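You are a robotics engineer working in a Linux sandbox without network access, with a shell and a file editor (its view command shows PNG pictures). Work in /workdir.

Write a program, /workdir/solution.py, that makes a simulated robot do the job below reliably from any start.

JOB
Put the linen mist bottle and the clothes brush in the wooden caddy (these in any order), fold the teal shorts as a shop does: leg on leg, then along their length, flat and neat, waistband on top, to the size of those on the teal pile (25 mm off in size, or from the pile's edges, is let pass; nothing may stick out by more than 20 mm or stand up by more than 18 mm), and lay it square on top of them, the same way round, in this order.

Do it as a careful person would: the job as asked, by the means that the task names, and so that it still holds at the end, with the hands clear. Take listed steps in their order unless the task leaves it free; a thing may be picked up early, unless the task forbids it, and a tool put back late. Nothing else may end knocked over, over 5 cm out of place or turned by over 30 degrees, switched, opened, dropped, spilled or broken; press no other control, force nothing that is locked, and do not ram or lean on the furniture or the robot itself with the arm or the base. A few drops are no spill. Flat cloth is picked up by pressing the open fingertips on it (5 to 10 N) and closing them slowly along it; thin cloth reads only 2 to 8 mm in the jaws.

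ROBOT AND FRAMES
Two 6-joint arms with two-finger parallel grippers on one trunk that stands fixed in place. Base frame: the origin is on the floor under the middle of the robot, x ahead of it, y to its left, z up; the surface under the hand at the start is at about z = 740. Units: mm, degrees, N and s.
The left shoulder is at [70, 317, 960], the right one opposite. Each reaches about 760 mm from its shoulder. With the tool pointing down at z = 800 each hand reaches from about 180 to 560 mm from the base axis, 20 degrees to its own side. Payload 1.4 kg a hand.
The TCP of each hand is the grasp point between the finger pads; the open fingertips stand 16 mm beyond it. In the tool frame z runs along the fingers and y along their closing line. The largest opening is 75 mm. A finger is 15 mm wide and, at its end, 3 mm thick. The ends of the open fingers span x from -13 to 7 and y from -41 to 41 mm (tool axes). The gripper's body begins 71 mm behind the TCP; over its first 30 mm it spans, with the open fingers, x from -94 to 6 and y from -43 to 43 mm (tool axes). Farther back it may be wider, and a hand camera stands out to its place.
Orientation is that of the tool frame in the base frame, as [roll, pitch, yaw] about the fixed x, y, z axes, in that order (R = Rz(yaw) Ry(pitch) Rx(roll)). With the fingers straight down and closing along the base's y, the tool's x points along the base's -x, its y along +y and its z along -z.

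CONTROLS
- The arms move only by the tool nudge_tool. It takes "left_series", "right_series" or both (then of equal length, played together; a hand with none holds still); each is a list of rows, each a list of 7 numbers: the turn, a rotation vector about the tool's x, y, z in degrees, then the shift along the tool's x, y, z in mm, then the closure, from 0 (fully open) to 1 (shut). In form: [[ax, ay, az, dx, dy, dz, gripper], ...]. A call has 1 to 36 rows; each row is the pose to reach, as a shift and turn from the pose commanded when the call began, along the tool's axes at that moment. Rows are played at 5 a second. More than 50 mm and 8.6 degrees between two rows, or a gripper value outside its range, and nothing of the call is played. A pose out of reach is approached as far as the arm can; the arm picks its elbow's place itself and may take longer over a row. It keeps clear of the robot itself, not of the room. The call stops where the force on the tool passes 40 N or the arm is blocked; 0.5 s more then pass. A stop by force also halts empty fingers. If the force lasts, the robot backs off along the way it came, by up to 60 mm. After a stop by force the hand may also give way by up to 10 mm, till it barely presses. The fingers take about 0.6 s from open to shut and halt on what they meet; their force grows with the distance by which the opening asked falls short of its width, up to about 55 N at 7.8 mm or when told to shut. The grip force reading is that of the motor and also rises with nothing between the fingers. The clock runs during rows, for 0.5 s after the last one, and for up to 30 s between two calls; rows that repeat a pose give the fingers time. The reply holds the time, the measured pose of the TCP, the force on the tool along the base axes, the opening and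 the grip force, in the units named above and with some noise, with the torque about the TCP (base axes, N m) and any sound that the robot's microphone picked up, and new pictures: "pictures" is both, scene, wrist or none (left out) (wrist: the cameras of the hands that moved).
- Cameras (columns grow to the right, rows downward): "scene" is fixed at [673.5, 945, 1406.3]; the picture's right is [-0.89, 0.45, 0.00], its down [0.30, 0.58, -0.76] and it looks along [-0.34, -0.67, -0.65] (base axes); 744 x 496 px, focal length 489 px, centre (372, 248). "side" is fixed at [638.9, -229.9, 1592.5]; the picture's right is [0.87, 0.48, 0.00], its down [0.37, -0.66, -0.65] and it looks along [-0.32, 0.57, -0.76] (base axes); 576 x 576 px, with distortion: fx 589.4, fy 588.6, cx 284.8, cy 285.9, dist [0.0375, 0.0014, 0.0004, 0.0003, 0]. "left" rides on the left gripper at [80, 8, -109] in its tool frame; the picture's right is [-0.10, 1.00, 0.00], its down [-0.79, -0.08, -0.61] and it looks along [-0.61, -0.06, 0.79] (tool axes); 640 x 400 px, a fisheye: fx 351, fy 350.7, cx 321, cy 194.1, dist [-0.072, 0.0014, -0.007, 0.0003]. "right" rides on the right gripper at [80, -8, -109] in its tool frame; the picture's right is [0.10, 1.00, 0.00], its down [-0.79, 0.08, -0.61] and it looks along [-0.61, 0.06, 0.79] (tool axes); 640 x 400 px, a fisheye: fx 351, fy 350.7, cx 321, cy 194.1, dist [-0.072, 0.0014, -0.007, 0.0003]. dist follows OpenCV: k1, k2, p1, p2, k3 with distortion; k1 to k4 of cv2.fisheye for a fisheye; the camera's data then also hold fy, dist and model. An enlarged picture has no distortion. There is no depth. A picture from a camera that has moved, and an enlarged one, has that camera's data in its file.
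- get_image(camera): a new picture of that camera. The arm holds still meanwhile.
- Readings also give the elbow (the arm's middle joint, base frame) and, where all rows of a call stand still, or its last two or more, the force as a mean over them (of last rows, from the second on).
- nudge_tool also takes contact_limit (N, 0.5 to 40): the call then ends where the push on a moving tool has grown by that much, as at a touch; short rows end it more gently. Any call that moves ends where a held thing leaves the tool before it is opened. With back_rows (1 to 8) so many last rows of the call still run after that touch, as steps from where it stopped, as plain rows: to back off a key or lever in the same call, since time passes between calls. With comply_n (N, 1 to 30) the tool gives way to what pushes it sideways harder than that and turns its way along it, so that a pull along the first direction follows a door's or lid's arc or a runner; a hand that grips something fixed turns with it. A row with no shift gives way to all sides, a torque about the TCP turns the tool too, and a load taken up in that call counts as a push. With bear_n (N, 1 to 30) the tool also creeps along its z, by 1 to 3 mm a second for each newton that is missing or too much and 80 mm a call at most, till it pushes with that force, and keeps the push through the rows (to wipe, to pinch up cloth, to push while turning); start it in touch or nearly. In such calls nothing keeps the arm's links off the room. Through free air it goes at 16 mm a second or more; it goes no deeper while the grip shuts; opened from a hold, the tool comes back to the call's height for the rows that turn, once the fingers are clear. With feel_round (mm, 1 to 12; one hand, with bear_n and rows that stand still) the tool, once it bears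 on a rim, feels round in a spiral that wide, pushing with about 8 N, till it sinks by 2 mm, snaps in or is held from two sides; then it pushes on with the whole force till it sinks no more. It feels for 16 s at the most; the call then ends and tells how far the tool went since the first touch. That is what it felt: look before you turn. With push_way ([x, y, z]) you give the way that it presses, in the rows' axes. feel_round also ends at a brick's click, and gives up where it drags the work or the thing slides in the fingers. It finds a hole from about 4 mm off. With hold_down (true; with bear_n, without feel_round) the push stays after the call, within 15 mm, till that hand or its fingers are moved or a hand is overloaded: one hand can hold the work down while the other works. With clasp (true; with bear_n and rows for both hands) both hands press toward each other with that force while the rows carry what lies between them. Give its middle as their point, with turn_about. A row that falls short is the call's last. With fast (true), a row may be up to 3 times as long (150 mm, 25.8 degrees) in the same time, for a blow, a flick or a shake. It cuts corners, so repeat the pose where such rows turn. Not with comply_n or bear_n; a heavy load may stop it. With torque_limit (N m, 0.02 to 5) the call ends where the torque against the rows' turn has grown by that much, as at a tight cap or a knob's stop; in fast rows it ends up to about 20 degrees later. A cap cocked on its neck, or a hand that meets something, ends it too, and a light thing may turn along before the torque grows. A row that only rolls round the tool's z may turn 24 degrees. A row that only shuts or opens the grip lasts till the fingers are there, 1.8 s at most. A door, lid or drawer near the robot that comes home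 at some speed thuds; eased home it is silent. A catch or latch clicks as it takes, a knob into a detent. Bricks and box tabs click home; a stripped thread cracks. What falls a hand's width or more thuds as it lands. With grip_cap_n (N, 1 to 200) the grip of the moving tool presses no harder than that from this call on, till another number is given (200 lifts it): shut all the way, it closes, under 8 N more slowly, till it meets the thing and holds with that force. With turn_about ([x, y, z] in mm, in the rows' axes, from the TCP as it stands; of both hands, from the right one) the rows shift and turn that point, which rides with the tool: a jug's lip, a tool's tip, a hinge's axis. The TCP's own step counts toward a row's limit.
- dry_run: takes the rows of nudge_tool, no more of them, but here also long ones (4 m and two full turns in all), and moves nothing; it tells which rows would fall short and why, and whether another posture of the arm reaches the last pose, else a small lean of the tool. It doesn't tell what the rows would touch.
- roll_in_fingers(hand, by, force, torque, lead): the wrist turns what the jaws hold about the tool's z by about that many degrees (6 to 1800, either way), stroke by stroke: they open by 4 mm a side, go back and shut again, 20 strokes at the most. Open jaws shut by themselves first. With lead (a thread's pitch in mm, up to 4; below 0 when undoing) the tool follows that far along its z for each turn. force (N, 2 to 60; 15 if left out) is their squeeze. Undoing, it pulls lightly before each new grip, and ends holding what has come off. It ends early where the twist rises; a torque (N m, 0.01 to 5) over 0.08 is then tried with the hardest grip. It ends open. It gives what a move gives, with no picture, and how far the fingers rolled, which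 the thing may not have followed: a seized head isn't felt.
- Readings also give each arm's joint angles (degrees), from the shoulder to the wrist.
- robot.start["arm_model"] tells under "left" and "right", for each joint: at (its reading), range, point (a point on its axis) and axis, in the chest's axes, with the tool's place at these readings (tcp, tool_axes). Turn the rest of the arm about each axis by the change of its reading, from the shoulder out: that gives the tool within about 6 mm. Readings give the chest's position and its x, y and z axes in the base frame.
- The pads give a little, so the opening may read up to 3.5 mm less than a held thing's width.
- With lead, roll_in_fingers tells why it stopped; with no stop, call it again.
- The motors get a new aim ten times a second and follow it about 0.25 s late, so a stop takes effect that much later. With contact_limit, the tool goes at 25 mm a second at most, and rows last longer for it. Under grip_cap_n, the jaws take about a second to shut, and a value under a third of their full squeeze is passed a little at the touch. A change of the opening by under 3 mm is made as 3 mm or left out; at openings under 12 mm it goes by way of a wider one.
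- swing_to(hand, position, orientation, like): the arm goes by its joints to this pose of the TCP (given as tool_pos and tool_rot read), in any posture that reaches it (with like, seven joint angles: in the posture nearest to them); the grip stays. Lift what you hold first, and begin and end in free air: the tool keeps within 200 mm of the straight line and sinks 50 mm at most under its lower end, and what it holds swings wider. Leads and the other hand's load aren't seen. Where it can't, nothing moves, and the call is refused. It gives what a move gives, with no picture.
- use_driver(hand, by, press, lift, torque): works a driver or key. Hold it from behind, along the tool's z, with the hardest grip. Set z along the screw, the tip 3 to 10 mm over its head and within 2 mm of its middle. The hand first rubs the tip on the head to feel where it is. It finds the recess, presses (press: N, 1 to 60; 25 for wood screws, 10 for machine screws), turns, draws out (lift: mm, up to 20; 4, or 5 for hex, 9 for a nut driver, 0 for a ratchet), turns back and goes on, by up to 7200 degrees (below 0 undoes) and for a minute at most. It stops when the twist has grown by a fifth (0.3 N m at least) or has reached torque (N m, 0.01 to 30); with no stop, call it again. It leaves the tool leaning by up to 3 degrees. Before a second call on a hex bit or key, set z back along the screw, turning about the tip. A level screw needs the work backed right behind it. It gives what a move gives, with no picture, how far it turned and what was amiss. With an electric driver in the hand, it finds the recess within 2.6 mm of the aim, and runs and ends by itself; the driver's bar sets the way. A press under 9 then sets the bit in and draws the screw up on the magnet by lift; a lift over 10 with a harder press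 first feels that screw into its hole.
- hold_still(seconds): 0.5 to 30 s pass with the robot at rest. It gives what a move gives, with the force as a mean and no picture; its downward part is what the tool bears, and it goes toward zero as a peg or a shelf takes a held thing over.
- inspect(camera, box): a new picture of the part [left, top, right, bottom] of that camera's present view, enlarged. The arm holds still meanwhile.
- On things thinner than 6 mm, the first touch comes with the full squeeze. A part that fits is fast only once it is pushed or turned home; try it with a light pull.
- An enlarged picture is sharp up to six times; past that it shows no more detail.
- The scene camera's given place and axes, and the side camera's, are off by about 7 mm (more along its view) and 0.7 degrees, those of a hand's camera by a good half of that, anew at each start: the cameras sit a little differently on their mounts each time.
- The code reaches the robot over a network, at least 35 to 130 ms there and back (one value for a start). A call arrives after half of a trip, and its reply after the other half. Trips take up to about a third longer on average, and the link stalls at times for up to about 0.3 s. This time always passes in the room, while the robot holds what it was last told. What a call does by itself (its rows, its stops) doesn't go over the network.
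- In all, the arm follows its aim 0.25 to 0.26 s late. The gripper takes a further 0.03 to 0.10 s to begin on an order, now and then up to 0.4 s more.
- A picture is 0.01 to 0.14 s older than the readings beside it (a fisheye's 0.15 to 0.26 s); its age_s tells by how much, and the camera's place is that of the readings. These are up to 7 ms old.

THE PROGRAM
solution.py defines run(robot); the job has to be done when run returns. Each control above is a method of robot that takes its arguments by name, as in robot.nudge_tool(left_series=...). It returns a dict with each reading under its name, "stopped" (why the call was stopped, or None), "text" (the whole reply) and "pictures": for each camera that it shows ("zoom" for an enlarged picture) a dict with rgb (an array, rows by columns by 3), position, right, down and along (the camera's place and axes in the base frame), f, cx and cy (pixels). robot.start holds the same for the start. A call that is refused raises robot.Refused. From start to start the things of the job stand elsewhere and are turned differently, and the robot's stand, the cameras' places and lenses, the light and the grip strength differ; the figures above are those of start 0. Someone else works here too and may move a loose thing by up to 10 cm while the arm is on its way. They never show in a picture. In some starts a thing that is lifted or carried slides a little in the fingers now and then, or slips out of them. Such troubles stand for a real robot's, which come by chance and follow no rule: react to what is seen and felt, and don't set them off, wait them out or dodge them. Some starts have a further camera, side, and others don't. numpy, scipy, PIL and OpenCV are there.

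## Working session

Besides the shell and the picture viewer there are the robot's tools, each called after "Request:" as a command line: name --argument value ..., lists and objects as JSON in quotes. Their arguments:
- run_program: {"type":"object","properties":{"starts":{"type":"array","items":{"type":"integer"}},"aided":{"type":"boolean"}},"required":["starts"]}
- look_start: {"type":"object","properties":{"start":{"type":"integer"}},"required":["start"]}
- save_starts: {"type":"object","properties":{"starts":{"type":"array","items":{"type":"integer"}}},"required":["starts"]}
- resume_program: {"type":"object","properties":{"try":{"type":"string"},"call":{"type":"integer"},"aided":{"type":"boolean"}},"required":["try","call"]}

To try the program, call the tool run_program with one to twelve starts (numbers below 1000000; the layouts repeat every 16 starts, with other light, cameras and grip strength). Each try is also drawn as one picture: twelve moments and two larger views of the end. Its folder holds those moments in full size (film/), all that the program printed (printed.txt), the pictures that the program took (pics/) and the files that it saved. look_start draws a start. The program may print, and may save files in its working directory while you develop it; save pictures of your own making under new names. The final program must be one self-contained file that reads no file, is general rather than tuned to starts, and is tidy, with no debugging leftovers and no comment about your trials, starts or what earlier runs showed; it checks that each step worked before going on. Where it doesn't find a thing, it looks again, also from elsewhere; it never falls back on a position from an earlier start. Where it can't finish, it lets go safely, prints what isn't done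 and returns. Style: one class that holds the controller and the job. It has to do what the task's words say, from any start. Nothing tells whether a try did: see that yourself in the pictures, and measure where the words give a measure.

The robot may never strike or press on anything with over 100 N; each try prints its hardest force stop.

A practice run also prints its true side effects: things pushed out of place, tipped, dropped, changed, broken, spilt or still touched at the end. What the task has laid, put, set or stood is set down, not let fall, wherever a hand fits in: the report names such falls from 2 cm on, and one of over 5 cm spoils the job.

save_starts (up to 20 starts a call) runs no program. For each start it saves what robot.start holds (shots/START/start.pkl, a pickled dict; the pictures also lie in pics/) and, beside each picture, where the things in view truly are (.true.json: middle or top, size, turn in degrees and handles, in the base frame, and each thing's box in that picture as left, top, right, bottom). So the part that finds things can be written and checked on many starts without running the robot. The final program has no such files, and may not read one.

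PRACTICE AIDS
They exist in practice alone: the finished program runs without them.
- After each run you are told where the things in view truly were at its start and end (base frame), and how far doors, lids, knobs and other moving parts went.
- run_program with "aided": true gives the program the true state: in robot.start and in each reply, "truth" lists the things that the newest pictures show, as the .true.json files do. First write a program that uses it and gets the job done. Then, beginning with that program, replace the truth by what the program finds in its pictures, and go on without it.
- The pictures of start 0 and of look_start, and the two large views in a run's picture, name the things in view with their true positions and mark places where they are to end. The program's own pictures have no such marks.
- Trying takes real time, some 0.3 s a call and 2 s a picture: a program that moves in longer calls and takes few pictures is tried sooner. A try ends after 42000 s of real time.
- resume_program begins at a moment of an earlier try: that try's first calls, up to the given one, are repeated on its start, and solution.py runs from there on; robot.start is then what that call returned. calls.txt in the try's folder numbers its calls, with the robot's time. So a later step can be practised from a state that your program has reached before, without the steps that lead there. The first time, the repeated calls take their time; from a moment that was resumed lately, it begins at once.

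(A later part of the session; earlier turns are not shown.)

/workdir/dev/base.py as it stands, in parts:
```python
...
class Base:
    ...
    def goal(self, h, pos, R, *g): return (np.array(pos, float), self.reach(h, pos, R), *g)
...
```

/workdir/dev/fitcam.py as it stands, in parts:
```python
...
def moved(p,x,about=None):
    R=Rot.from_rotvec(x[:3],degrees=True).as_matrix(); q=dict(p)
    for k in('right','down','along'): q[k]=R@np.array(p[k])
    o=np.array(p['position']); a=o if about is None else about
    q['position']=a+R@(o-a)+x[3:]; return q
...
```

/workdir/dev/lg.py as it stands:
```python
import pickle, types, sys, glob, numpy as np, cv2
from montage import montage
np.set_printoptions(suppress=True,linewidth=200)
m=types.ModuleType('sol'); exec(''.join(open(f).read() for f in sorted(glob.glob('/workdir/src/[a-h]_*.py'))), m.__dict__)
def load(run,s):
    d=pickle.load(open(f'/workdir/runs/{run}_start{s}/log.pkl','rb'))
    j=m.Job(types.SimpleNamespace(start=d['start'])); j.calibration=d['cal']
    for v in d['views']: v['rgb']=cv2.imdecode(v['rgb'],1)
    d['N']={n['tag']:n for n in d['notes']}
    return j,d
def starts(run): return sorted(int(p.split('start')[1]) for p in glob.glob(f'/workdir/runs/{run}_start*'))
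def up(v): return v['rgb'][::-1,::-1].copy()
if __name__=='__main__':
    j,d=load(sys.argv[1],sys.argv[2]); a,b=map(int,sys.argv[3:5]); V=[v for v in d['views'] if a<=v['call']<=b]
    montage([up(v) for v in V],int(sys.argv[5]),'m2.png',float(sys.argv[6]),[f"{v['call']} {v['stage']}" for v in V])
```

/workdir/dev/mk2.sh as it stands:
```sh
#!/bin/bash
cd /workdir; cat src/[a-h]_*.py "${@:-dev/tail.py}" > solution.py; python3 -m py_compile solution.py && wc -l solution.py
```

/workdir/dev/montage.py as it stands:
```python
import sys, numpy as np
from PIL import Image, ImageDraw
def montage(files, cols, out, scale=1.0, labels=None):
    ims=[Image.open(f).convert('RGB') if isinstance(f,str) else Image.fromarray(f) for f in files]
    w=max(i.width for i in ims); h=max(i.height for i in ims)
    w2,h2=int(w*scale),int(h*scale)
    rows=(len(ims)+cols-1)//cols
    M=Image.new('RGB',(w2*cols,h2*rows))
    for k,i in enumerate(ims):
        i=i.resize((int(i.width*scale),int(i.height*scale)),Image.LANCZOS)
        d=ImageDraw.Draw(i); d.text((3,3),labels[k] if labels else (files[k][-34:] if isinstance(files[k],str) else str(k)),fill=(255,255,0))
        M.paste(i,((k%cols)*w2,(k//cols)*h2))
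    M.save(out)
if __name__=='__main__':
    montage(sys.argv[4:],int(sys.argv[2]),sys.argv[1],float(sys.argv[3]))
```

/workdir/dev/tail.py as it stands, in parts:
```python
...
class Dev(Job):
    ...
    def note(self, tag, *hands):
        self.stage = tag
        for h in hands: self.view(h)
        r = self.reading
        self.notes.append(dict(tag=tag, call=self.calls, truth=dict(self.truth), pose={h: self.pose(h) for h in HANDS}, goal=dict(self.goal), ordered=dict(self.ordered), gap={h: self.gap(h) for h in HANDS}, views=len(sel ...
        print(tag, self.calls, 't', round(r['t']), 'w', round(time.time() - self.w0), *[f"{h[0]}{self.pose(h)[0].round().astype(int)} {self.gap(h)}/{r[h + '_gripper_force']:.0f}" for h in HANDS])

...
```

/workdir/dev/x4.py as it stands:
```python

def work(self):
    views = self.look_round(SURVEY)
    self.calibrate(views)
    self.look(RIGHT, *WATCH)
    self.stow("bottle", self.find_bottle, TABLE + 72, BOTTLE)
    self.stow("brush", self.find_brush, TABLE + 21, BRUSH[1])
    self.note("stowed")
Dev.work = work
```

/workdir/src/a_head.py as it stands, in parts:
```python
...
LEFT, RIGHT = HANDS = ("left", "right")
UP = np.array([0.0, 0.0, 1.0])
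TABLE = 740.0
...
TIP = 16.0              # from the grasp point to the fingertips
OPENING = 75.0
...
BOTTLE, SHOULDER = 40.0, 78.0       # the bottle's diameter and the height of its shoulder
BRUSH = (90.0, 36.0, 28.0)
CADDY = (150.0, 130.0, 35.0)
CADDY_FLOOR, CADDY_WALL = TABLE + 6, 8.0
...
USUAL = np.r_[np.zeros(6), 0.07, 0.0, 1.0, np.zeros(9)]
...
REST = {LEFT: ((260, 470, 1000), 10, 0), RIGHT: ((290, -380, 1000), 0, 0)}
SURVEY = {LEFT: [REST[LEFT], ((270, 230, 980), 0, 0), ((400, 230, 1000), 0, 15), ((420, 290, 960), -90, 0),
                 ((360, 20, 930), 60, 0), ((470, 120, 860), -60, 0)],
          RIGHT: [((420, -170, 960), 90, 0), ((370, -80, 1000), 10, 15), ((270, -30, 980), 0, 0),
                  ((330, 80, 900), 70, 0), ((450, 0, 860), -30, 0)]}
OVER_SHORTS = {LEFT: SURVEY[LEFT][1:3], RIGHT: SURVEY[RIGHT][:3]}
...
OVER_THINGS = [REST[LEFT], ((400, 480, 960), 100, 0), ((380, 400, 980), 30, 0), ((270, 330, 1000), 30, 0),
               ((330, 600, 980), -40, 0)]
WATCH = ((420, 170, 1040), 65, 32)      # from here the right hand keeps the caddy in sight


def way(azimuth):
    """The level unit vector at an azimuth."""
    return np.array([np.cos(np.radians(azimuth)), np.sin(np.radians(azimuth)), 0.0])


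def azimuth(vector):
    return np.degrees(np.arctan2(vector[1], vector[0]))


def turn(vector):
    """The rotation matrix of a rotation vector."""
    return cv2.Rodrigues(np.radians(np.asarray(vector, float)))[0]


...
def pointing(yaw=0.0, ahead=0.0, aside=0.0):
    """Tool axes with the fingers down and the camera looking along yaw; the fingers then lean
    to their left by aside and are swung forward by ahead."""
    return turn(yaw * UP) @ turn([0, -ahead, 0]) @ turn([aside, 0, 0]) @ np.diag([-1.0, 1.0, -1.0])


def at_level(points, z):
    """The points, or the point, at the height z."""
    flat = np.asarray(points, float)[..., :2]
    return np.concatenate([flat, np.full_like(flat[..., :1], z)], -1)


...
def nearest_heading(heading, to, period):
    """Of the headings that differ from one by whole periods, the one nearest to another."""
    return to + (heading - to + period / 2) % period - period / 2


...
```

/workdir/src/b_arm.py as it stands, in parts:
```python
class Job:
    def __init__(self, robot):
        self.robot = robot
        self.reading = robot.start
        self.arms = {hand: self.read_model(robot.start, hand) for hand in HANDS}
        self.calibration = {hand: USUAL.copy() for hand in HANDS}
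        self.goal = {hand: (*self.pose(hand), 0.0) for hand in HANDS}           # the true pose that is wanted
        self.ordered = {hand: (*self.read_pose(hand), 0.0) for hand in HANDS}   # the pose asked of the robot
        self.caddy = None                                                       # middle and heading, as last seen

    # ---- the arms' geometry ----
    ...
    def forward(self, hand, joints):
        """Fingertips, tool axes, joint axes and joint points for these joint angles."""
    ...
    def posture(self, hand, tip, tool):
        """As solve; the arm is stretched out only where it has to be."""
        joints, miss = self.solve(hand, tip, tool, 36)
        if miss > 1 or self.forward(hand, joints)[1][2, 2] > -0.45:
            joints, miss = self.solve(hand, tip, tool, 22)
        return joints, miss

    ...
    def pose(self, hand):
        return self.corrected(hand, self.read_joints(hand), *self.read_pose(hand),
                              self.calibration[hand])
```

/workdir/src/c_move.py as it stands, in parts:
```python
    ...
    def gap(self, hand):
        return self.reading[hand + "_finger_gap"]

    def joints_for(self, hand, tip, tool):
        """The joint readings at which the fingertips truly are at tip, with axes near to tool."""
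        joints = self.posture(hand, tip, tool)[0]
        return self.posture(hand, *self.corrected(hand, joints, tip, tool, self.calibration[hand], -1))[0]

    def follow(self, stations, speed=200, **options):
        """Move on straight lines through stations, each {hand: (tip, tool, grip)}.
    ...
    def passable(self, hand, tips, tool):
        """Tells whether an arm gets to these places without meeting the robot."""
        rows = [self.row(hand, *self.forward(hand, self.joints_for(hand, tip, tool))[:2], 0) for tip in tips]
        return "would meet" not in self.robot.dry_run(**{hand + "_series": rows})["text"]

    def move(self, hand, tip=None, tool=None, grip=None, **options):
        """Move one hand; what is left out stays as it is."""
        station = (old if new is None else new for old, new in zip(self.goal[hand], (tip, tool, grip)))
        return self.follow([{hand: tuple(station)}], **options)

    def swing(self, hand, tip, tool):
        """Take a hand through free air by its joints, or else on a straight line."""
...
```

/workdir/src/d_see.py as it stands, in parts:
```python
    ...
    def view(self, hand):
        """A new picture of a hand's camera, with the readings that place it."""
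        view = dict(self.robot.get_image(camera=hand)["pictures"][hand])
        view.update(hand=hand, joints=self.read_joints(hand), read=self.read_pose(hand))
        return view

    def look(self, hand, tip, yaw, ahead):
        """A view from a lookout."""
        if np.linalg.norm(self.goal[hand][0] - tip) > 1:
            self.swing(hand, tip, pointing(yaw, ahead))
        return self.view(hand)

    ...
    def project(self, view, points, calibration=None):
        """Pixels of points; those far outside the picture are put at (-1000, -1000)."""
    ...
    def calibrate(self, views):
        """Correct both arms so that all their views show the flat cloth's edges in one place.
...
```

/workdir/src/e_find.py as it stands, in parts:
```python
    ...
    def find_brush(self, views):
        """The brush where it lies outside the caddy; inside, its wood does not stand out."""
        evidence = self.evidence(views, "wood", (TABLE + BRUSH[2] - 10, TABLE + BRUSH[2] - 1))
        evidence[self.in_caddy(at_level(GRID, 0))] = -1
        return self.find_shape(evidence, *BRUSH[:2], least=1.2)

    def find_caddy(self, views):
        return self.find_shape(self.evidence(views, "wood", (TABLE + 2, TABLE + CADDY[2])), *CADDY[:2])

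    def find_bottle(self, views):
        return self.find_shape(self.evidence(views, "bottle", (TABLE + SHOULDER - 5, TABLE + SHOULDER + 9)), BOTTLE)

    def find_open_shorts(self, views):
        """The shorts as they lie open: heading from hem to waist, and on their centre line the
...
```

View /workdir/dev/m2.png

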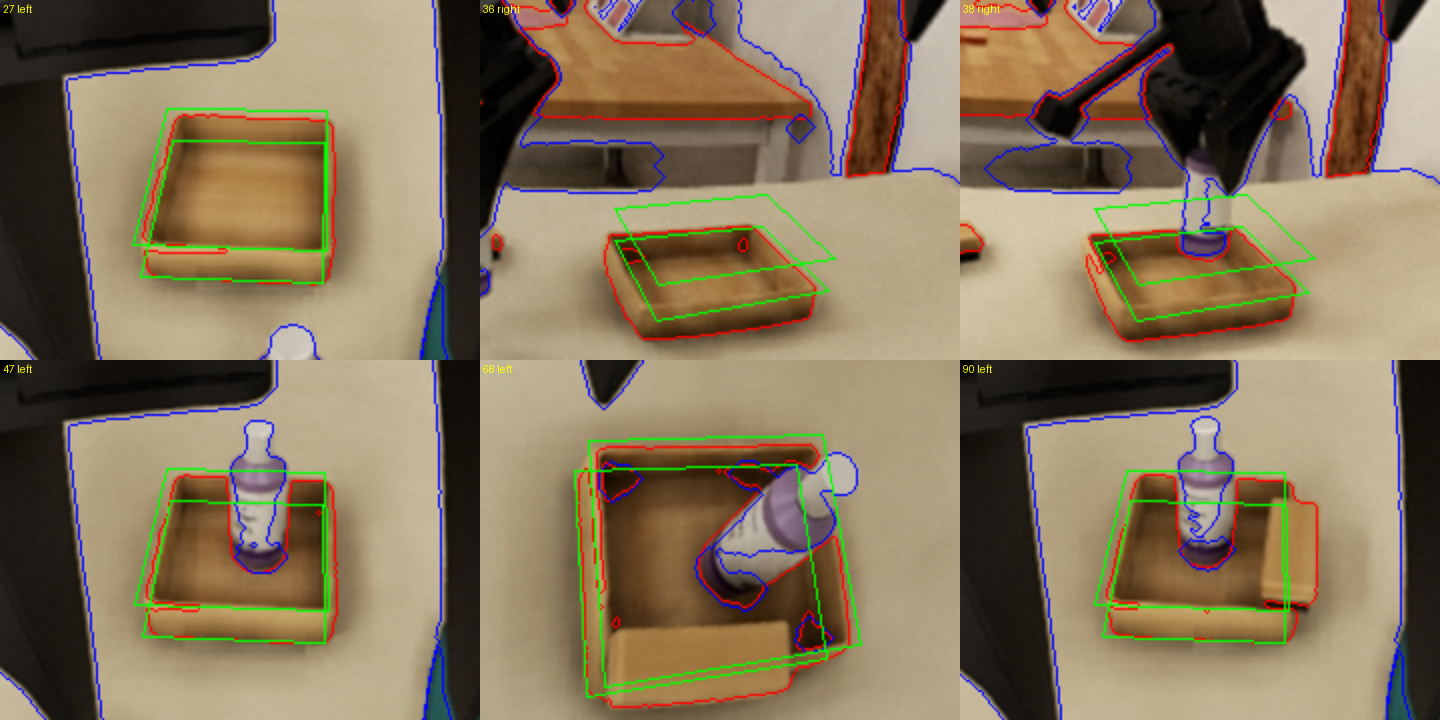

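```bash
cd /workdir && python3 - <<'EOF'
p='src/a_head.py'; s=open(p).read()
s=s.replace('''WATCH = ((420, 170, 1040), 65, 32)      # from here the right hand keeps the caddy in sight
''','')
s=s.replace('''SURVEY = {LEFT''','''WATCH = ((420, 170, 1040), 65, 32)      # from here the right hand keeps the caddy in sight
SURVEY = {LEFT''')
s=s.replace("((330, 80, 900), 70, 0), ((450, 0, 860), -30, 0)]}","((450, 0, 860), -30, 0), ((330, 80, 900), 70, 0), WATCH]}")
open(p,'w').write(s)
p='src/b_arm.py'; s=open(p).read()
s=s.replace('''        self.caddy = None                                                       # middle and heading, as last seen
''','''        self.caddy = self.watched = None    # its middle and heading; those as the right hand sees them
        self.bottle = None                  # where it stands in the caddy
''')
open(p,'w').write(s)
p='src/c_move.py'; s=open(p).read()
s=s.replace('''        return "would meet" not in self.robot.dry_run(**{hand + "_series": rows})["text"]''','''        text = self.robot.dry_run(**{hand + "_series": rows})["text"]
        print("   dry", text[:150])
        return "would meet" not in text''')
open(p,'w').write(s)
EOF
cat > src/f_things.py <<'EOF'

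    # ---- the bottle and the brush ----

    def seek(self, find):
        """Look for a thing from one lookout after the other. Returns what find does."""
        views = []
        for lookout in OVER_THINGS:
            views.append(self.look(LEFT, *lookout))
            found = find(views[-1:]) or len(views) > 1 and find(views)
            if found:
                return found
        return None

    def seek_caddy(self):
        """Find the caddy, and measure it and what stands in it from close by."""
        for _ in range(3):
            roughly = self.seek(self.find_caddy)
            if roughly:
                yaw = self.bearing(roughly[0])
                view = self.look(LEFT, at_level(roughly[0] - 90 * way(yaw), TABLE + 185), yaw, 5)
                self.caddy = self.find_caddy([view])
                self.watched = self.find_caddy([self.look(RIGHT, *WATCH)])
                if self.caddy and np.linalg.norm(self.caddy[0] - roughly[0]) < 30:
                    bottle = self.find_bottle([view])
                    self.bottle = bottle[0] if bottle and self.in_caddy(bottle[0]) else None
                    return
        raise RuntimeError("the caddy was not found")

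    def caddy_moved(self):
        """Look at the caddy with the free hand, and take note if it has been moved."""
        seen = self.watched and self.find_caddy([self.look(RIGHT, *WATCH)])
        if not seen:
            return False
        shift, spin = seen[0] - self.watched[0], nearest_heading(seen[1] - self.watched[1], 0, 90)
        print("   watch", shift, spin)
        if np.linalg.norm(shift) < 14 and abs(spin) < 14:
            return False
        if self.bottle is not None:
            self.bottle = self.caddy[0] + shift + turn(spin * UP) @ (self.bottle - self.caddy[0])
        self.caddy, self.watched = (self.caddy[0] + shift, self.caddy[1] + spin), seen
        return True

    def in_caddy(self, points, margin=0):
        middle, heading = self.caddy
        return ((np.abs((points - middle) @ way(heading)) < CADDY[0] / 2 + margin)
                & (np.abs((points - middle) @ way(heading + 90)) < CADDY[1] / 2 + margin))

    def bearing(self, point):
        """The azimuth at which the left arm reaches for a point."""
        return azimuth(point - self.arms[LEFT]["points"][0])

    def room(self):
        """Where in the caddy the next thing goes, and the heading of the hand that puts it there:
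        the bottle in a far corner, the brush in the lane beside the bottle."""
        middle, heading = self.caddy
        yaw = nearest_heading(heading, self.bearing(middle), 90)
        ahead, left = way(yaw), way(yaw + 90)
        along, across = np.array(CADDY[:2])[::1 if round((yaw - heading) / 90) % 2 == 0 else -1] / 2 - CADDY_WALL
        if self.bottle is None:
            place = middle + (along - BOTTLE / 2 - 10) * ahead + (across - BOTTLE / 2 - 9) * left
            return place, self.bearing(place)
        aside = (self.bottle - middle) @ left
        lane = (abs(aside) - BOTTLE / 2 - across) / 2
        return middle - (along - BRUSH[0] / 2) / 4 * ahead + np.copysign(1, aside) * lane * left, yaw

    def hold_for(self, thing, middle, heading):
        """Yaw and forward swing of a hand that gets to a thing and can also set it down level."""
        room = at_level(self.room()[0], middle[2])
        tool = self.forward(LEFT, self.joints_for(LEFT, room, pointing(self.bearing(room))))[1]
        needed = np.clip(np.degrees(np.arccos(-tool[2, 2])) + 3, 20, 45)
        yaws = (self.bearing(middle) - np.array([0, 30, 60]) if thing == "bottle"
                else [nearest_heading(heading, self.bearing(middle) - 20, 180)])
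        for lean in np.arange(needed, -10, -10):
            for yaw in yaws:
                tool = pointing(yaw, lean)
                way_in = middle - 12 * way(self.bearing(middle)) + np.outer([-110, -64, -24, TIP], tool[:, 2])
                if self.passable(LEFT, way_in, tool):
                    return yaw, lean
        raise RuntimeError(f"the {thing} is out of reach")

    def pick_up(self, middle, tool, find, width):
        """Take hold of a thing if a last look from close by shows it still there. Tells whether it is held."""
        before = middle - 64 * tool[:, 2]
        self.swing(LEFT, at_level(before, TABLE + 190), tool)
        self.move(LEFT, before, grip=0)
        again = find([self.view(LEFT)])
        self.note("before"); print("   again", again)
        if again and np.linalg.norm((again[0] - middle)[:2]) < 16:
            if self.move(LEFT, at_level(again[0], middle[2]) + TIP * tool[:, 2], speed=120):
                self.move(LEFT, grip=1, grip_cap_n=30)
                if abs(self.gap(LEFT) - width) < 7:
                    return True
        self.let_go(0)
        return False

    def let_go(self, grip):
        """Open the left hand this far and draw it back and up."""
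        self.move(LEFT, grip=grip, grip_cap_n=200)
        back = self.goal[LEFT][0] - 70 * self.goal[LEFT][1][:, 2]
        self.follow([{LEFT: (back, self.goal[LEFT][1], grip)},
                     {LEFT: (at_level(back, TABLE + 190), self.goal[LEFT][1], 0)}])

    def lower(self, tip):
        """Lower the left hand towards a place till it meets something. Returns how far above the
        place that is. A touch counts when it is felt twice, as the joints' friction can feign one."""
        above = np.inf
        for _ in range(6):
            done = self.move(LEFT, tip, speed=25, contact_limit=7)
            last, above = above, self.pose(LEFT)[0][2] - tip[2]
            print("   lower", round(above, 1), np.round(self.reading["left_contact_force"]))
            if done or above < 12 or last - above < 4:
                break
        return above

    def set_down(self, height, lean, width):
        """Carry the held thing to its room in the caddy and set it down. Tells whether it was
        held all the way."""
        def held():
            return self.gap(LEFT) > width - 10

        clear, inward = CADDY[2] + 14, 0
        for _ in range(5):
            self.move(LEFT, at_level(self.goal[LEFT][0], height + clear + TIP * self.goal[LEFT][1][2, 2]), speed=120)
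            self.caddy_moved()
            place, yaw = self.room()
            tool = pointing(yaw, lean)
            tip = at_level(place + inward * (self.caddy[0] - place), height) + TIP * tool[:, 2]
            if held() and (not self.move(LEFT, tip + clear * UP, tool, speed=150) or self.caddy_moved()):
                continue
            self.note("over")
            if not held() or self.lower(tip) < 20:
                break
            inward += 0.3
        self.note("down")
        arrived = held()
        self.let_go(1 - (width + 10) / OPENING)
        return arrived

    def stow(self, thing, find, height, width):
        """Put a thing in the caddy; it is held at this height, where it has this width."""
        put = False
        for _ in range(6):
            self.seek_caddy()
            if thing == "bottle" and self.bottle is not None:
                return
            found = self.seek(find)
            self.note(thing); print("   found", found, self.caddy, self.bottle)
            if not found:
                if put and thing == "brush":
                    return
                break
            middle = at_level(found[0], height)
            yaw, lean = self.hold_for(thing, middle, found[1])
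            print("   hold", round(yaw), round(lean))
            put = self.pick_up(middle, pointing(yaw, lean), find, width) and self.set_down(height, lean, width)
        raise RuntimeError(f"the {thing} is not in the caddy")
EOF
sed -i 's/evidence\[self.in_caddy(at_level(GRID, 0))\] = -1/evidence[self.in_caddy(at_level(GRID, 0), 5)] = -1/' src/e_find.py
sed -i '/self.look(RIGHT, \*WATCH)/d' dev/x4.py
dev/mk2.sh dev/tail.py dev/x4.py
```

```text
965 solution.py
```

Request:
run_program --starts '[2,14]' --aided true

```text
start 2: the program ran to its end; ended at 96 s after 110 calls; force stops 0; side effects: none; picture: runs/039_start2/film.png
truly, at the start (base frame, mm): linen mist bottle middle [288.0, 453.0, 799.0], turned -79.0 degrees; wooden caddy top [581.0, 505.0, 746.0], turned -92.0 degrees; clothes brush middle [392.0, 534.0, 754.0], turned 22.0 degrees; teal shorts middle [458.0, 100.0, 743.0], its own corners (two of the hem, then the upper outer ends) [[220.0, 417.0, 746.0], [220.0, -217.0, 746.0], [700.0, -98.0, 747.0], [699.0, 295.0, 751.0]], the middle of its top edge [700.0, 100.0, 742.0], 100% lying open; wooden caddy middle [581.0, 505.0, 757.0], turned -92.0 degrees
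truly, at the end (base frame, mm): linen mist bottle middle [288.0, 453.0, 799.0], turned -79.0 degrees; wooden caddy top [581.0, 505.0, 746.0], turned -92.0 degrees; clothes brush middle [392.0, 534.0, 754.0], turned 22.0 degrees; teal shorts middle [458.0, 100.0, 743.0], its own corners (two of the hem, then the upper outer ends) [[220.0, 417.0, 746.0], [220.0, -217.0, 746.0], [700.0, -98.0, 747.0], [699.0, 295.0, 751.0]], the middle of its top edge [700.0, 100.0, 742.0], 100% lying open; wooden caddy middle [581.0, 505.0, 757.0], turned -92.0 degrees
CRASH

start 14: the program ran to its end; ended at 166 s after 155 calls; force stops 0; side effects: none; picture: runs/039_start14/film.png
truly, at the start (base frame, mm): linen mist bottle middle [365.0, 466.0, 799.0], turned -116.0 degrees; wooden caddy top [563.0, 515.0, 746.0], turned -88.0 degrees; clothes brush middle [352.0, 582.0, 754.0], turned 23.0 degrees; teal shorts middle [458.0, 100.0, 743.0], its own corners (two of the hem, then the upper outer ends) [[220.0, 417.0, 746.0], [220.0, -217.0, 746.0], [700.0, -98.0, 747.0], [699.0, 295.0, 751.0]], the middle of its top edge [700.0, 100.0, 742.0], 100% lying open; wooden caddy middle [563.0, 515.0, 757.0], turned -88.0 degrees
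truly, at the end (base frame, mm): linen mist bottle middle [611.0, 556.0, 805.0], turned -125.0 degrees; wooden caddy top [563.0, 515.0, 746.0], turned -88.0 degrees; clothes brush middle [570.0, 493.0, 760.0], turned 0.0 degrees; teal shorts middle [458.0, 100.0, 743.0], its own corners (two of the hem, then the upper outer ends) [[220.0, 417.0, 746.0], [220.0, -217.0, 746.0], [700.0, -98.0, 747.0], [699.0, 295.0, 751.0]], the middle of its top edge [700.0, 100.0, 742.0], 100% lying open; wooden caddy middle [563.0, 515.0, 757.0], turned -88.0 degrees
CRASH
```

```bash
cd /workdir; cat runs/039_start*/log.txt | cut -c1-170 | sed -E 's/ r\[.*//; s/array//g; s/ +/ /g' | head -90
```

```text
bottle 32 t 27 w 37 l[ 260 470 1003] 75.0/0
 found (([344., 456., 0.]), -90) (([570., 512., 0.]), 0) None
 dry every row is in reach
 hold 29 33
before 36 t 30 w 39 l[314 438 866] 75.0/0
 again (([354., 460., 0.]), -90)
 MOVED 40 linen mist bottle [365. 466. 799.] [360. 464. 844.] -116.0 1
 watch [-2. 0. 0.] 0.0
 MOVED 42 linen mist bottle [360. 464. 844.] [611. 547. 850.] -120.0 0
 watch [2. 2. 0.] 3.0
over 42 t 38 w 52 l[615 543 848] 37.8/27
 lower 2.2 [1. 0. 4.]
down 43 t 42 w 57 l[612 543 801] 37.8/27
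 MOVED 47 linen mist bottle [611. 547. 850.] [611. 546. 805.] -120.0 0
brush 57 t 56 w 79 l[ 261 470 1003] 74.7/0
 found (([340., 572., 0.]), 21) (([566., 512., 0.]), 0) [622. 548. 0.]
 dry every row is in reach
 hold 21 20
before 61 t 59 w 82 l[320 565 821] 74.7/0
 again (([344., 578., 0.]), 21)
 MOVED 65 clothes brush [352. 582. 754.] [351. 581. 801.] 22.0 0
 watch [-2. 0. 0.] 3.0
 MOVED 67 clothes brush [351. 581. 801.] [570. 493. 812.] 1.0 1
 watch [ 2. -4. 0.] -3.0
over 67 t 68 w 96 l[566 492 798] 35.4/27
 STOP 68 over stopped in row 9 (left hand): the force on the tool changed 
 lower 15.6 [ 2. 0. -2.]
 STOP 69 over stopped in row 4 (left hand): the force on the tool changed 
 lower 5.6 [2. 1. 0.]
down 69 t 73 w 103 l[566 491 752] 35.4/27
 MOVED 73 clothes brush [570. 493. 812.] [570. 493. 760.] 0.0 0
 MOVED 73 linen mist bottle [611. 546. 805.] [611. 556. 805.] -125.0 0
brush 83 t 88 w 128 l[ 260 470 1002] 75.0/0
 found (([474., 482., 0.]), -87) (([568., 514., 0.]), 3) [624. 560. 0.]
 dry every row is in reach
 hold 93 20
before 87 t 92 w 132 l[476 459 824] 75.0/0
 again None
brush 96 t 102 w 147 l[ 260 470 1002] 75.0/0
 found (([474., 518., 0.]), -90) (([574., 514., 0.]), 0) [632. 562. 0.]
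 dry every row is in reach
 hold 90 20
before 100 t 106 w 151 l[473 495 825] 75.0/0
 again None
brush 115 t 123 w 177 l[ 269 330 1002] 75.0/0
 found (([484., 482., 0.]), -90) (([576., 516., 0.]), 0) [634. 562. 0.]
 dry every row is in reach
 hold 90 20
before 119 t 126 w 181 l[483 458 822] 75.0/0
 again None
brush 136 t 146 w 213 l[331 600 982] 75.0/0
 found (([482., 530., 0.]), -90) (([574., 516., 0.]), 0) [632. 562. 0.]
 dry every row is in reach
 hold 90 20
before 140 t 150 w 218 l[478 506 822] 75.0/0
 again None
brush 149 t 160 w 234 l[ 259 470 1002] 75.0/0
 found (([474., 520., 0.]), 87) (([576., 516., 0.]), 0) [634. 564. 0.]
 dry every row is in reach
 hold 87 20
before 153 t 163 w 238 l[471 497 823] 75.0/0
 again None
Traceback (most recent call last):
 File "solution.py", line 954, in run
 job.work()
 ~~~~~~~~^^
 File "solution.py", line 963, in work
 self.stow("brush", self.find_brush, TABLE + 21, BRUSH[1])
 ~~~~~~~~~^^^^^^^^^^^^^^^^^^^^^^^^^^^^^^^^^^^^^^^^^^^^^^^^
 File "solution.py", line 744, in stow
 raise RuntimeError(f"the {thing} is not in the caddy")
RuntimeError: the brush is not in the caddy
bottle 32 t 27 w 36 l[ 259 469 1003] 75.0/0
 found (([274., 448., 0.]), -90) (([596., 506., 0.]), -3) None
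 dry left hand would fall short: row 1, 2, 3, 4 (row 1: the arm would meet the robot's body; short by 35.0 mm and 12.0 degrees; no clear posture reaches th
 dry every row is in reach
 hold 5 39
before 37 t 30 w 39 l[236 443 864] 75.0/0
 again (([294., 454., 0.]), -90)
bottle 46 t 39 w 52 l[ 260 469 1003] 75.0/0
 found (([274., 448., 0.]), -90) (([594., 506., 0.]), -3) None
 dry left hand would fall short: row 1, 2, 3, 4 (row 1: the arm would meet the robot's body; short by 34.0 mm and 12.0 degrees; no clear posture reaches th
 dry every row is in reach
 hold 5 38
before 51 t 42 w 55 l[237 442 866] 75.0/0
 again (([296., 452., 0.]), -90)
bottle 60 t 51 w 67 l[ 259 468 1003] 75.0/0
 found (([272., 448., 0.]), -90) (([596., 508., 0.]), -3) None
 dry left hand would fall short: row 1, 2, 3, 4 (row 1: the arm would meet the robot's body; short by 35.0 mm and 12.0 degrees; no clear posture reaches th
 dry every row is in reach
```

```bash
cd /workdir/dev; cat > t10.py <<'EOF'
from lg import *
for s in (2,14):
  for run in ('038','039'):
    j,d=load(run,s)
    for h in m.HANDS: print(s,run,h[0],np.round(d['cal'][h],1))
    V=d['views'][:11 if run=='038' else 12]
    for h in m.HANDS: j.calibration[h]=m.USUAL.copy()
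    print('  med',round(j.calibrate(V),2), np.round(np.hstack(j.find_open_shorts(V)[:4])))
EOF
python3 t10.py; grep -n "" calfit.py | sed -n 1,45p | cut -c1-200
```

```text
2 038 l [ 0.6 -0.8  1.   5.1  1.3 -0.1  0.1 -0.   1.2 -0.1  0.1 -0.  -1.8  1.4 -2.6 24.7 -2.1  1.6]
2 038 r [ -0.   -0.3   0.3  -4.   -0.1   0.2   0.    0.    1.1  -0.2  -0.1  -0.    1.8  -4.9  -2.4 -14.6   1.1   4.1]
  med 1.09 [ -0. 220.  98.   0. 408.  98.   0. 696.  98.   0.]
2 039 l [ 1.   0.3  0.6  5.   1.4 -0.2  0.1 -0.1  1.1 -0.2 -0.  -0.1 -1.3  1.8 -2.5 21.   1.   5.9]
2 039 r [ -0.2  -0.6  -1.4  -1.1  -0.9   0.2   0.   -0.1   0.7  -0.4  -0.3  -0.1   2.2  -4.7  -2.3 -10.6  -1.5  -6.1]
  med 1.02 [ -0. 215. 100.   0. 406.  98.   0. 694.  96.   0.]
14 038 l [ 0.9 -0.9  0.9  4.5  1.4  2.7  0.1 -0.   0.8 -0.3  0.1 -0.2 -3.7  3.3  2.  20.8  1.4 -1.6]
14 038 r [ 0.  -0.2  0.7 -1.7 -1.  -5.9  0.1  0.   1.7 -0.3  0.4 -0.   9.4 -2.1 -4.1 -2.2  2.5  7.5]
  med 0.93 [ -1. 213. 101.   0. 402.  99.   0. 684.  95.   0.]
14 039 l [ 0.9 -0.1  1.2  3.8  1.2  2.6  0.1 -0.1  0.9 -0.3  0.1 -0.1 -3.2  3.3  1.7 18.3  3.1  2.2]
14 039 r [ 0.  -0.2  0.  -0.9 -1.1 -5.6  0.1  0.   1.7 -0.5  0.4 -0.   8.9 -2.6 -3.4 -1.6  0.8  4.2]
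  med 0.86 [ -1. 212. 101.   0. 402.  98.   0. 682.  95.   0.]
1:from fitcam import *
2:import sys
3:np.set_printoptions(suppress=True,linewidth=200)
4:M=np.load('outline.npy'); T=cKDTree(M)
5:_,nb=T.query(M,8); D=M[nb]-M[nb].mean(1,keepdims=True); N=np.linalg.svd(D)[2][:,1]
6:def grav(arm,q):
7:    p,R,J,P=arm.fk(q,True); A=J[3:].T
8:    pts=[(P[1]+P[2])/2,(P[2]+P[3])/2,(P[4]+p)/2]; m=[1.5,1.2,1.3]; first=[1,2,5]
9:    tau=np.zeros(6)
10:    for c,mm,f in zip(pts,m,first):
11:        for k in range(f+1): tau[k]+=A[k]@np.cross(c-P[k],[0,0,-9.81*mm])/1000
12:    return tau
13:def truecam(arm,q,pose,pic,x):
14:    q=np.array(q)[[0,1,3,4,5,6]]
15:    p0,R0=arm.fk(q); tau=grav(arm,q)
16:    dq=x[:6]+np.r_[0,x[12:15],x[14],0]*tau
17:    p1,R1=arm.fk(q+dq); Q=R1@R0.T
18:    p,R=pose; 
19:    Qc=Q@R@Rot.from_rotvec(x[6:9],degrees=True).as_matrix()@R.T
20:    c=dict(pic)
21:    for k in('right','down','along'): c[k]=Qc@np.array(pic[k])
22:    c['position']=p+p1-p0+Q@(np.array(pic['position'])-p+R@x[9:12])
23:    return c,p1-p0,rvec(Q)
24:res={}
25:for s in (4,2,9):
26:    out,am=pickle.load(open(f'../runs/013_start{s}/cal.pkl','rb'))
27:    for h in('left','right'):
28:      arm=Arm(am[h]); S=[o for o in out if o[0]==h]
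29:      print('fk-vs-reading',np.round([np.linalg.norm(arm.fk(np.array(o[1])[[0,1,3,4,5,6]])[0]-o[2][0]) for o in S],1))
30:      UV=[edge_pts(o[3]['rgb'])[::3] for o in S]
31:      for mode in ('off','comp'):
32:        x=np.zeros(15); pri=np.r_[[1/2]*6,[1/.4]*3,[1/3]*3,[1e3 if mode=='off' else 1/.3]*3]
33:        for sc in (15,8,4,2,1.5,1):
34:            idx=[]
35:            for o,uv in zip(S,UV):
36:                P=ground(truecam(arm,o[1],o[2],o[3],x)[0],uv,744)[:,:2]; d,i=T.query(P); k=(d<4*sc)&((P[:,1]>-195)|(P[:,0]<450)); idx.append((uv[k],i[k]))
37:            def f(x,parts=False):
38:                r=[((ground(truecam(arm,o[1],o[2],o[3],x)[0],uv,744)[:,:2]-M[i])*N[i]).sum(1) for o,(uv,i) in zip(S,idx)]
39:                return r if parts else np.r_[np.concatenate(r),x*pri*3]
40:            x=least_squares(f,x,loss='soft_l1',f_scale=sc,max_nfev=6).x
41:        print(s,h,mode,'dq',x[:6].round(2),'cam',x[6:12].round(1),'C',x[12:].round(2),'rms',np.round([np.sqrt(np.mean(r**2)) for r in f(x,True)],1),[len(i) for _,i in idx])
42:      res[s,h]=x
43:pickle.dump(res,open('calres.pkl','wb'))
```

```bash
cd /workdir && python3 - <<'EOF'
p='src/d_see.py'; s=open(p).read()
s=s.replace('''        """A new picture of a hand's camera, with the readings that place it."""
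''','''        """A new picture of a hand's camera, taken at rest, with the readings that place it."""
        self.reading = self.robot.hold_still(seconds=0.6)
''')
open(p,'w').write(s)
EOF
dev/mk2.sh dev/tail.py dev/x4.py
```

```text
966 solution.py
```

Request:
run_program --starts '[2,14]' --aided true

```text
start 2: the program ran to its end; ended at 139 s after 124 calls; force stops 0; side effects: none; picture: runs/040_start2/film.png
truly, at the start (base frame, mm): linen mist bottle middle [288.0, 453.0, 799.0], turned -79.0 degrees; wooden caddy top [581.0, 505.0, 746.0], turned -92.0 degrees; clothes brush middle [392.0, 534.0, 754.0], turned 22.0 degrees; teal shorts middle [458.0, 100.0, 743.0], its own corners (two of the hem, then the upper outer ends) [[220.0, 417.0, 746.0], [220.0, -217.0, 746.0], [700.0, -98.0, 747.0], [699.0, 295.0, 751.0]], the middle of its top edge [700.0, 100.0, 742.0], 100% lying open; wooden caddy middle [581.0, 505.0, 757.0], turned -92.0 degrees
truly, at the end (base frame, mm): linen mist bottle middle [636.0, 543.0, 788.0], turned -29.0 degrees; wooden caddy top [581.0, 505.0, 746.0], turned -92.0 degrees; clothes brush middle [586.0, 480.0, 760.0], turned -23.0 degrees; teal shorts middle [458.0, 100.0, 743.0], its own corners (two of the hem, then the upper outer ends) [[220.0, 417.0, 746.0], [220.0, -217.0, 746.0], [700.0, -98.0, 747.0], [699.0, 295.0, 751.0]], the middle of its top edge [700.0, 100.0, 742.0], 100% lying open; wooden caddy middle [581.0, 505.0, 757.0], turned -92.0 degrees

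start 14: the program ran to its end; ended at 165 s after 149 calls; force stops 0; side effects: none; picture: runs/040_start14/film.png
truly, at the start (base frame, mm): linen mist bottle middle [365.0, 466.0, 799.0], turned -116.0 degrees; wooden caddy top [563.0, 515.0, 746.0], turned -88.0 degrees; clothes brush middle [352.0, 582.0, 754.0], turned 23.0 degrees; teal shorts middle [458.0, 100.0, 743.0], its own corners (two of the hem, then the upper outer ends) [[220.0, 417.0, 746.0], [220.0, -217.0, 746.0], [700.0, -98.0, 747.0], [699.0, 295.0, 751.0]], the middle of its top edge [700.0, 100.0, 742.0], 100% lying open; wooden caddy middle [563.0, 515.0, 757.0], turned -88.0 degrees
truly, at the end (base frame, mm): linen mist bottle middle [603.0, 554.0, 805.0], turned -122.0 degrees; wooden caddy top [563.0, 515.0, 746.0], turned -88.0 degrees; clothes brush middle [564.0, 489.0, 760.0], turned 1.0 degrees; teal shorts middle [458.0, 100.0, 743.0], its own corners (two of the hem, then the upper outer ends) [[220.0, 417.0, 746.0], [220.0, -217.0, 746.0], [700.0, -98.0, 747.0], [699.0, 295.0, 751.0]], the middle of its top edge [700.0, 100.0, 742.0], 100% lying open; wooden caddy middle [563.0, 515.0, 757.0], turned -88.0 degrees
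```

```bash
cd /workdir; cat runs/040_start*/log.txt | cut -c1-130 | sed -E 's/ r\[.*//; s/array//g; s/ +/ /g' | head -70; cd dev; sed -i "s/('038','039')/('040',)/" t10.py; python3 t10.py
```

```text
bottle 48 t 45 w 56 l[ 259 469 1002] 75.0/0
 found (([362., 464., 0.]), -90) (([560., 510., 0.]), 0) None
 dry every row is in reach
 hold 28 31
before 53 t 49 w 61 l[334 447 868] 75.0/0
 again (([358., 462., 0.]), -90)
 MOVED 58 linen mist bottle [365. 466. 799.] [361. 463. 844.] -116.0 1
 watch [0. 2. 0.] 0.0
 MOVED 61 linen mist bottle [361. 463. 844.] [598. 542. 848.] -121.0 1
 watch [2. 2. 0.] 0.0
over 61 t 60 w 80 l[606 542 848] 37.8/28
 STOP 62 over stopped in row 10 (left hand): the force on the tool changed
 lower 6.1 [4. 2. 0.]
down 62 t 64 w 86 l[605 541 804] 37.8/27
 MOVED 67 linen mist bottle [598. 542. 848.] [601. 541. 805.] -121.0 0
brush 83 t 87 w 120 l[ 259 469 1001] 74.7/0
 found (([348., 580., 0.]), 21) (([560., 510., 0.]), 0) [602. 540. 0.]
 dry every row is in reach
 hold 21 20
before 88 t 91 w 125 l[327 572 821] 74.7/0
 again (([346., 580., 0.]), 21)
 MOVED 93 clothes brush [352. 582. 754.] [351. 581. 801.] 22.0 0
 watch [-2. 2. 0.] 0.0
 STOP 94 before stopped in row 4 (left hand): the held thing left the tool; 
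 MOVED 97 clothes brush [351. 581. 801.] [401. 563. 754.] 24.0 0
 watch [-2. 2. 0.] 0.0
over 97 t 103 w 141 l[446 539 796] 0.0/0
down 97 t 103 w 141 l[446 539 796] 0.0/0
brush 110 t 117 w 158 l[ 259 469 1002] 74.7/0
 found (([398., 560., 0.]), 24) (([560., 510., 0.]), 0) [602. 540. 0.]
 dry every row is in reach
 hold 24 20
before 115 t 122 w 163 l[375 550 822] 74.7/0
 again (([392., 558., 0.]), 24)
 MOVED 120 clothes brush [401. 563. 754.] [401. 561. 798.] 24.0 0
 watch [-2. 2. 0.] 0.0
 MOVED 123 clothes brush [401. 561. 798.] [562. 489. 808.] 1.0 1
 watch [2. 4. 0.] 0.0
over 123 t 132 w 178 l[559 487 797] 35.4/28
 STOP 124 over stopped in row 10 (left hand): the force on the tool changed
 lower 3.9 [-3. -1. 0.]
down 124 t 136 w 184 l[560 487 750] 35.4/28
 MOVED 129 linen mist bottle [601. 541. 805.] [603. 554. 805.] -122.0 0
 MOVED 129 clothes brush [562. 489. 808.] [564. 489. 760.] 1.0 0
brush 149 t 165 w 220 l[330 601 982] 75.0/0
 found None (([558., 510., 0.]), 0) [602. 554. 0.]
stowed 149 t 165 w 220 l[330 601 982] 75.0/0
bottle 48 t 46 w 57 l[ 259 469 1002] 75.0/0
 found (([288., 454., 0.]), -90) (([590., 504., 0.]), -3) None
 dry left hand would fall short: row 1, 2, 3, 4 (row 1: the arm would meet the robot's body; short by 26.0 mm and 9.0 degrees; n
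 dry every row is in reach
 hold 4 37
before 54 t 50 w 61 l[250 450 864] 75.0/0
 again (([296., 452., 0.]), -90)
 MOVED 59 linen mist bottle [288. 453. 799.] [284. 450. 849.] -79.0 0
 watch [-2. 0. 0.] 3.0
 MOVED 62 linen mist bottle [284. 450. 849.] [607. 525. 856.] -61.0 0
 watch [ 0. -2. 0.] 3.0
over 62 t 61 w 79 l[635 532 848] 35.4/30
 lower 0.2 [0. 0. 1.]
down 63 t 65 w 84 l[634 532 799] 35.4/31
 MOVED 68 linen mist bottle [607. 525. 856.] [607. 524. 805.] -61.0 0
brush 84 t 89 w 116 l[ 259 468 1002] 74.8/0
 found (([392., 534., 0.]), 21) (([590., 506., 0.]), -3) [620. 528. 0.]
 dry every row is in reach
 hold 21 22
before 89 t 93 w 121 l[370 526 821] 74.8/0
 again (([386., 532., 0.]), 21)
over 93 t 101 w 129 l[589 480 796] 35.4/27
 STOP 94 over stopped in row 5 (left hand): the force on the tool changed 
2 040 l [ 1.   0.9  1.5  4.2  1.5 -0.2  0.  -0.1  0.9 -0.1 -0.2  0.  -0.7  1.9 -2.3 20.8  0.5 10.2]
2 040 r [ -0.1  -0.4  -0.4  -2.4  -0.8   0.4   0.1  -0.1   0.4  -0.2  -0.3  -0.1   1.7  -4.3  -2.  -12.6  -2.3   0.2]
  med 0.79 [ -0. 217.  99.   0. 406.  98.   0. 692.  96.   0.]
14 040 l [ 0.7  0.3  1.4  3.6  1.3  2.6  0.1 -0.1  0.6 -0.2 -0.1 -0.2 -2.2  3.6  1.4 18.1  1.7  3.8]
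14 040 r [ 0.1 -0.3  1.  -0.6 -1.2 -5.8  0.1 -0.1  0.5 -0.3  0.3 -0.1  8.4 -2.1 -2.4  0.9  0.3  6.7]
  med 0.77 [ -1. 214.  99.   0. 402.  98.   0. 686.  95.   0.]
```

```bash
cd /workdir; cat runs/040_start2/log.txt | cut -c1-130 | sed -E 's/ r\[.*//; s/array//g; s/ +/ /g' | tail -n +22; cd dev; python3 lg.py 040 2 54 103 4 0.55
```

```text
over 93 t 101 w 129 l[589 480 796] 35.4/27
 STOP 94 over stopped in row 5 (left hand): the force on the tool changed 
 lower 35.6 [8. 4. 2.]
 STOP 95 over stopped in row 4 (left hand): the force on the tool changed 
 lower 29.6 [ 2. 1. -2.]
 STOP 96 over stopped in row 2 (left hand): the force on the tool changed 
 lower 27.5 [ 3. 2. -3.]
over 98 t 106 w 138 l[590 487 799] 35.4/27
 STOP 99 over stopped in row 10 (left hand): the force on the tool changed
 lower 9.3 [5. 1. 2.]
down 99 t 110 w 142 l[596 489 755] 35.4/26
 MOVED 104 clothes brush [392. 534. 754.] [586. 480. 760.] -23.0 0
 MOVED 104 linen mist bottle [607. 524. 805.] [636. 543. 788.] -29.0 66
brush 124 t 139 w 179 l[330 600 983] 75.0/0
 found None (([590., 506., 0.]), -3) [590. 494. 0.]
stowed 124 t 139 w 179 l[330 600 983] 75.0/0
```

View /workdir/dev/m2.png

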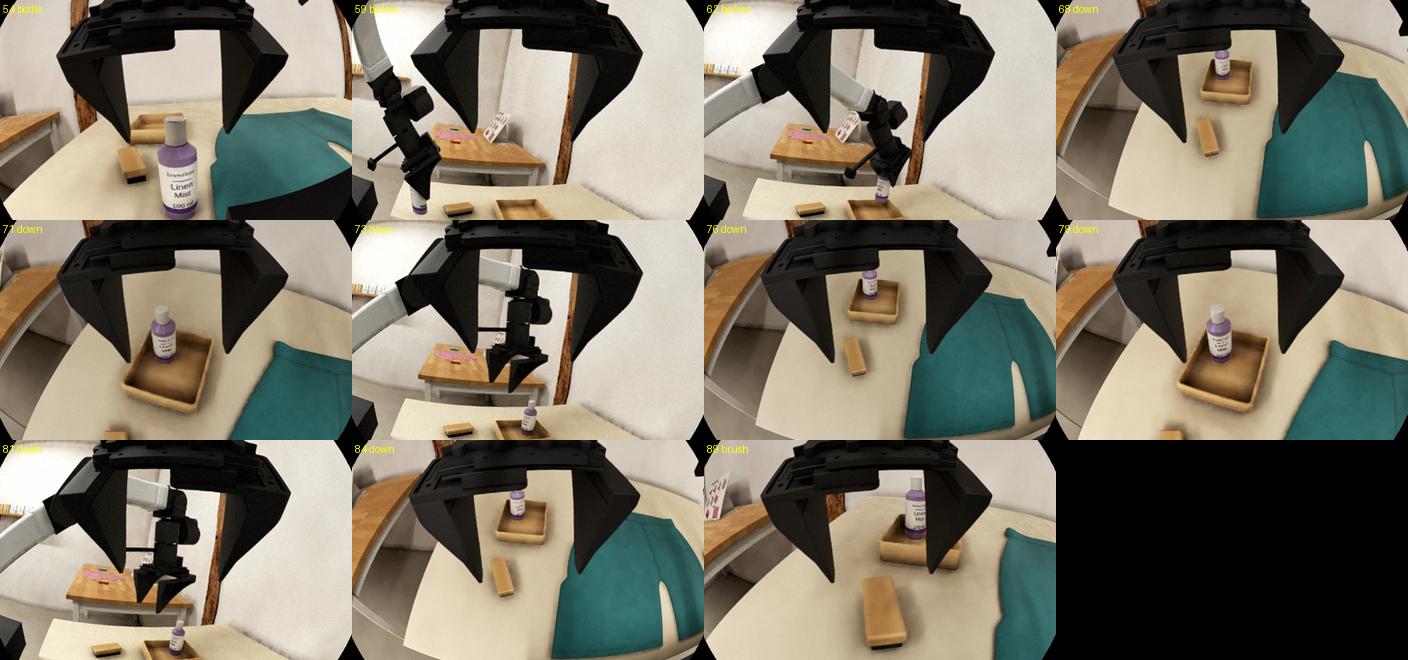

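```bash
cd /workdir/dev; python3 -c "
from lg import *
j,d=load('040',2); v0=[v for v in d['views'] if v['hand']=='right'][0]
tip0,T0=v0['read']
for h in m.HANDS: j.calibration[h]=np.zeros(18)
for tip,yaw,ah in [((420,170,1040),65,32),((390,120,960),65,22),((380,130,930),65,22),((400,150,900),65,22),((360,150,960),65,25),((340,150,1000),60,28)]:
    q,miss=j.posture('right',np.array(tip,float),m.pointing(yaw,ah)); p,T,_,pts=j.forward('right',q)
    Q=T@T0.T; v=dict(v0,joints=q,read=(p,T),position=p+Q@(v0['position']-tip0),**{k:Q@v0[k] for k in('right','down','along')})
    print(tip,round(miss),'lean',round(np.degrees(np.arccos(-T[2,2]))),'cam',v['position'].round(),'wrist',pts[3].round(),j.project(v,np.array([[560,510,757],[660,510,757],[460,510,757],[560,610,757],[560,410,757.]])).round().astype(int).tolist(), j.project(v,p+np.array([[7,-39.2,0],[7,39.2,0]])@T.T).round().tolist())
"
```

```text
(420, 170, 1040) 0 lean 47 cam [ 360.   37. 1068.] wrist [ 334.   40. 1248.] [[341, 42], [288, 48], [399, 39], [358, 68], [318, 9]] [[227.0, 142.0], [412.0, 158.0]]
(390, 120, 960) 0 lean 26 cam [ 341.    2. 1036.] wrist [ 349.   59. 1209.] [[313, 188], [264, 194], [368, 182], [331, 211], [289, 160]] [[227.0, 142.0], [412.0, 158.0]]
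(380, 130, 930) 0 lean 24 cam [ 334.   15. 1012.] wrist [ 348.   78. 1183.] [[301, 215], [251, 220], [358, 208], [321, 236], [276, 186]] [[227.0, 142.0], [412.0, 158.0]]
(400, 150, 900) 0 lean 27 cam [351.  32. 976.] wrist [ 359.   87. 1149.] [[309, 212], [256, 217], [370, 206], [329, 233], [283, 184]] [[227.0, 142.0], [412.0, 158.0]]
(360, 150, 960) 0 lean 28 cam [ 312.   30. 1034.] wrist [ 320.   81. 1208.] [[289, 177], [241, 183], [345, 170], [311, 200], [262, 147]] [[227.0, 142.0], [412.0, 158.0]]
(340, 150, 1000) 0 lean 30 cam [ 280.   32. 1068.] wrist [ 293.   72. 1244.] [[301, 149], [256, 158], [353, 139], [324, 172], [272, 121]] [[227.0, 142.0], [412.0, 158.0]]
```

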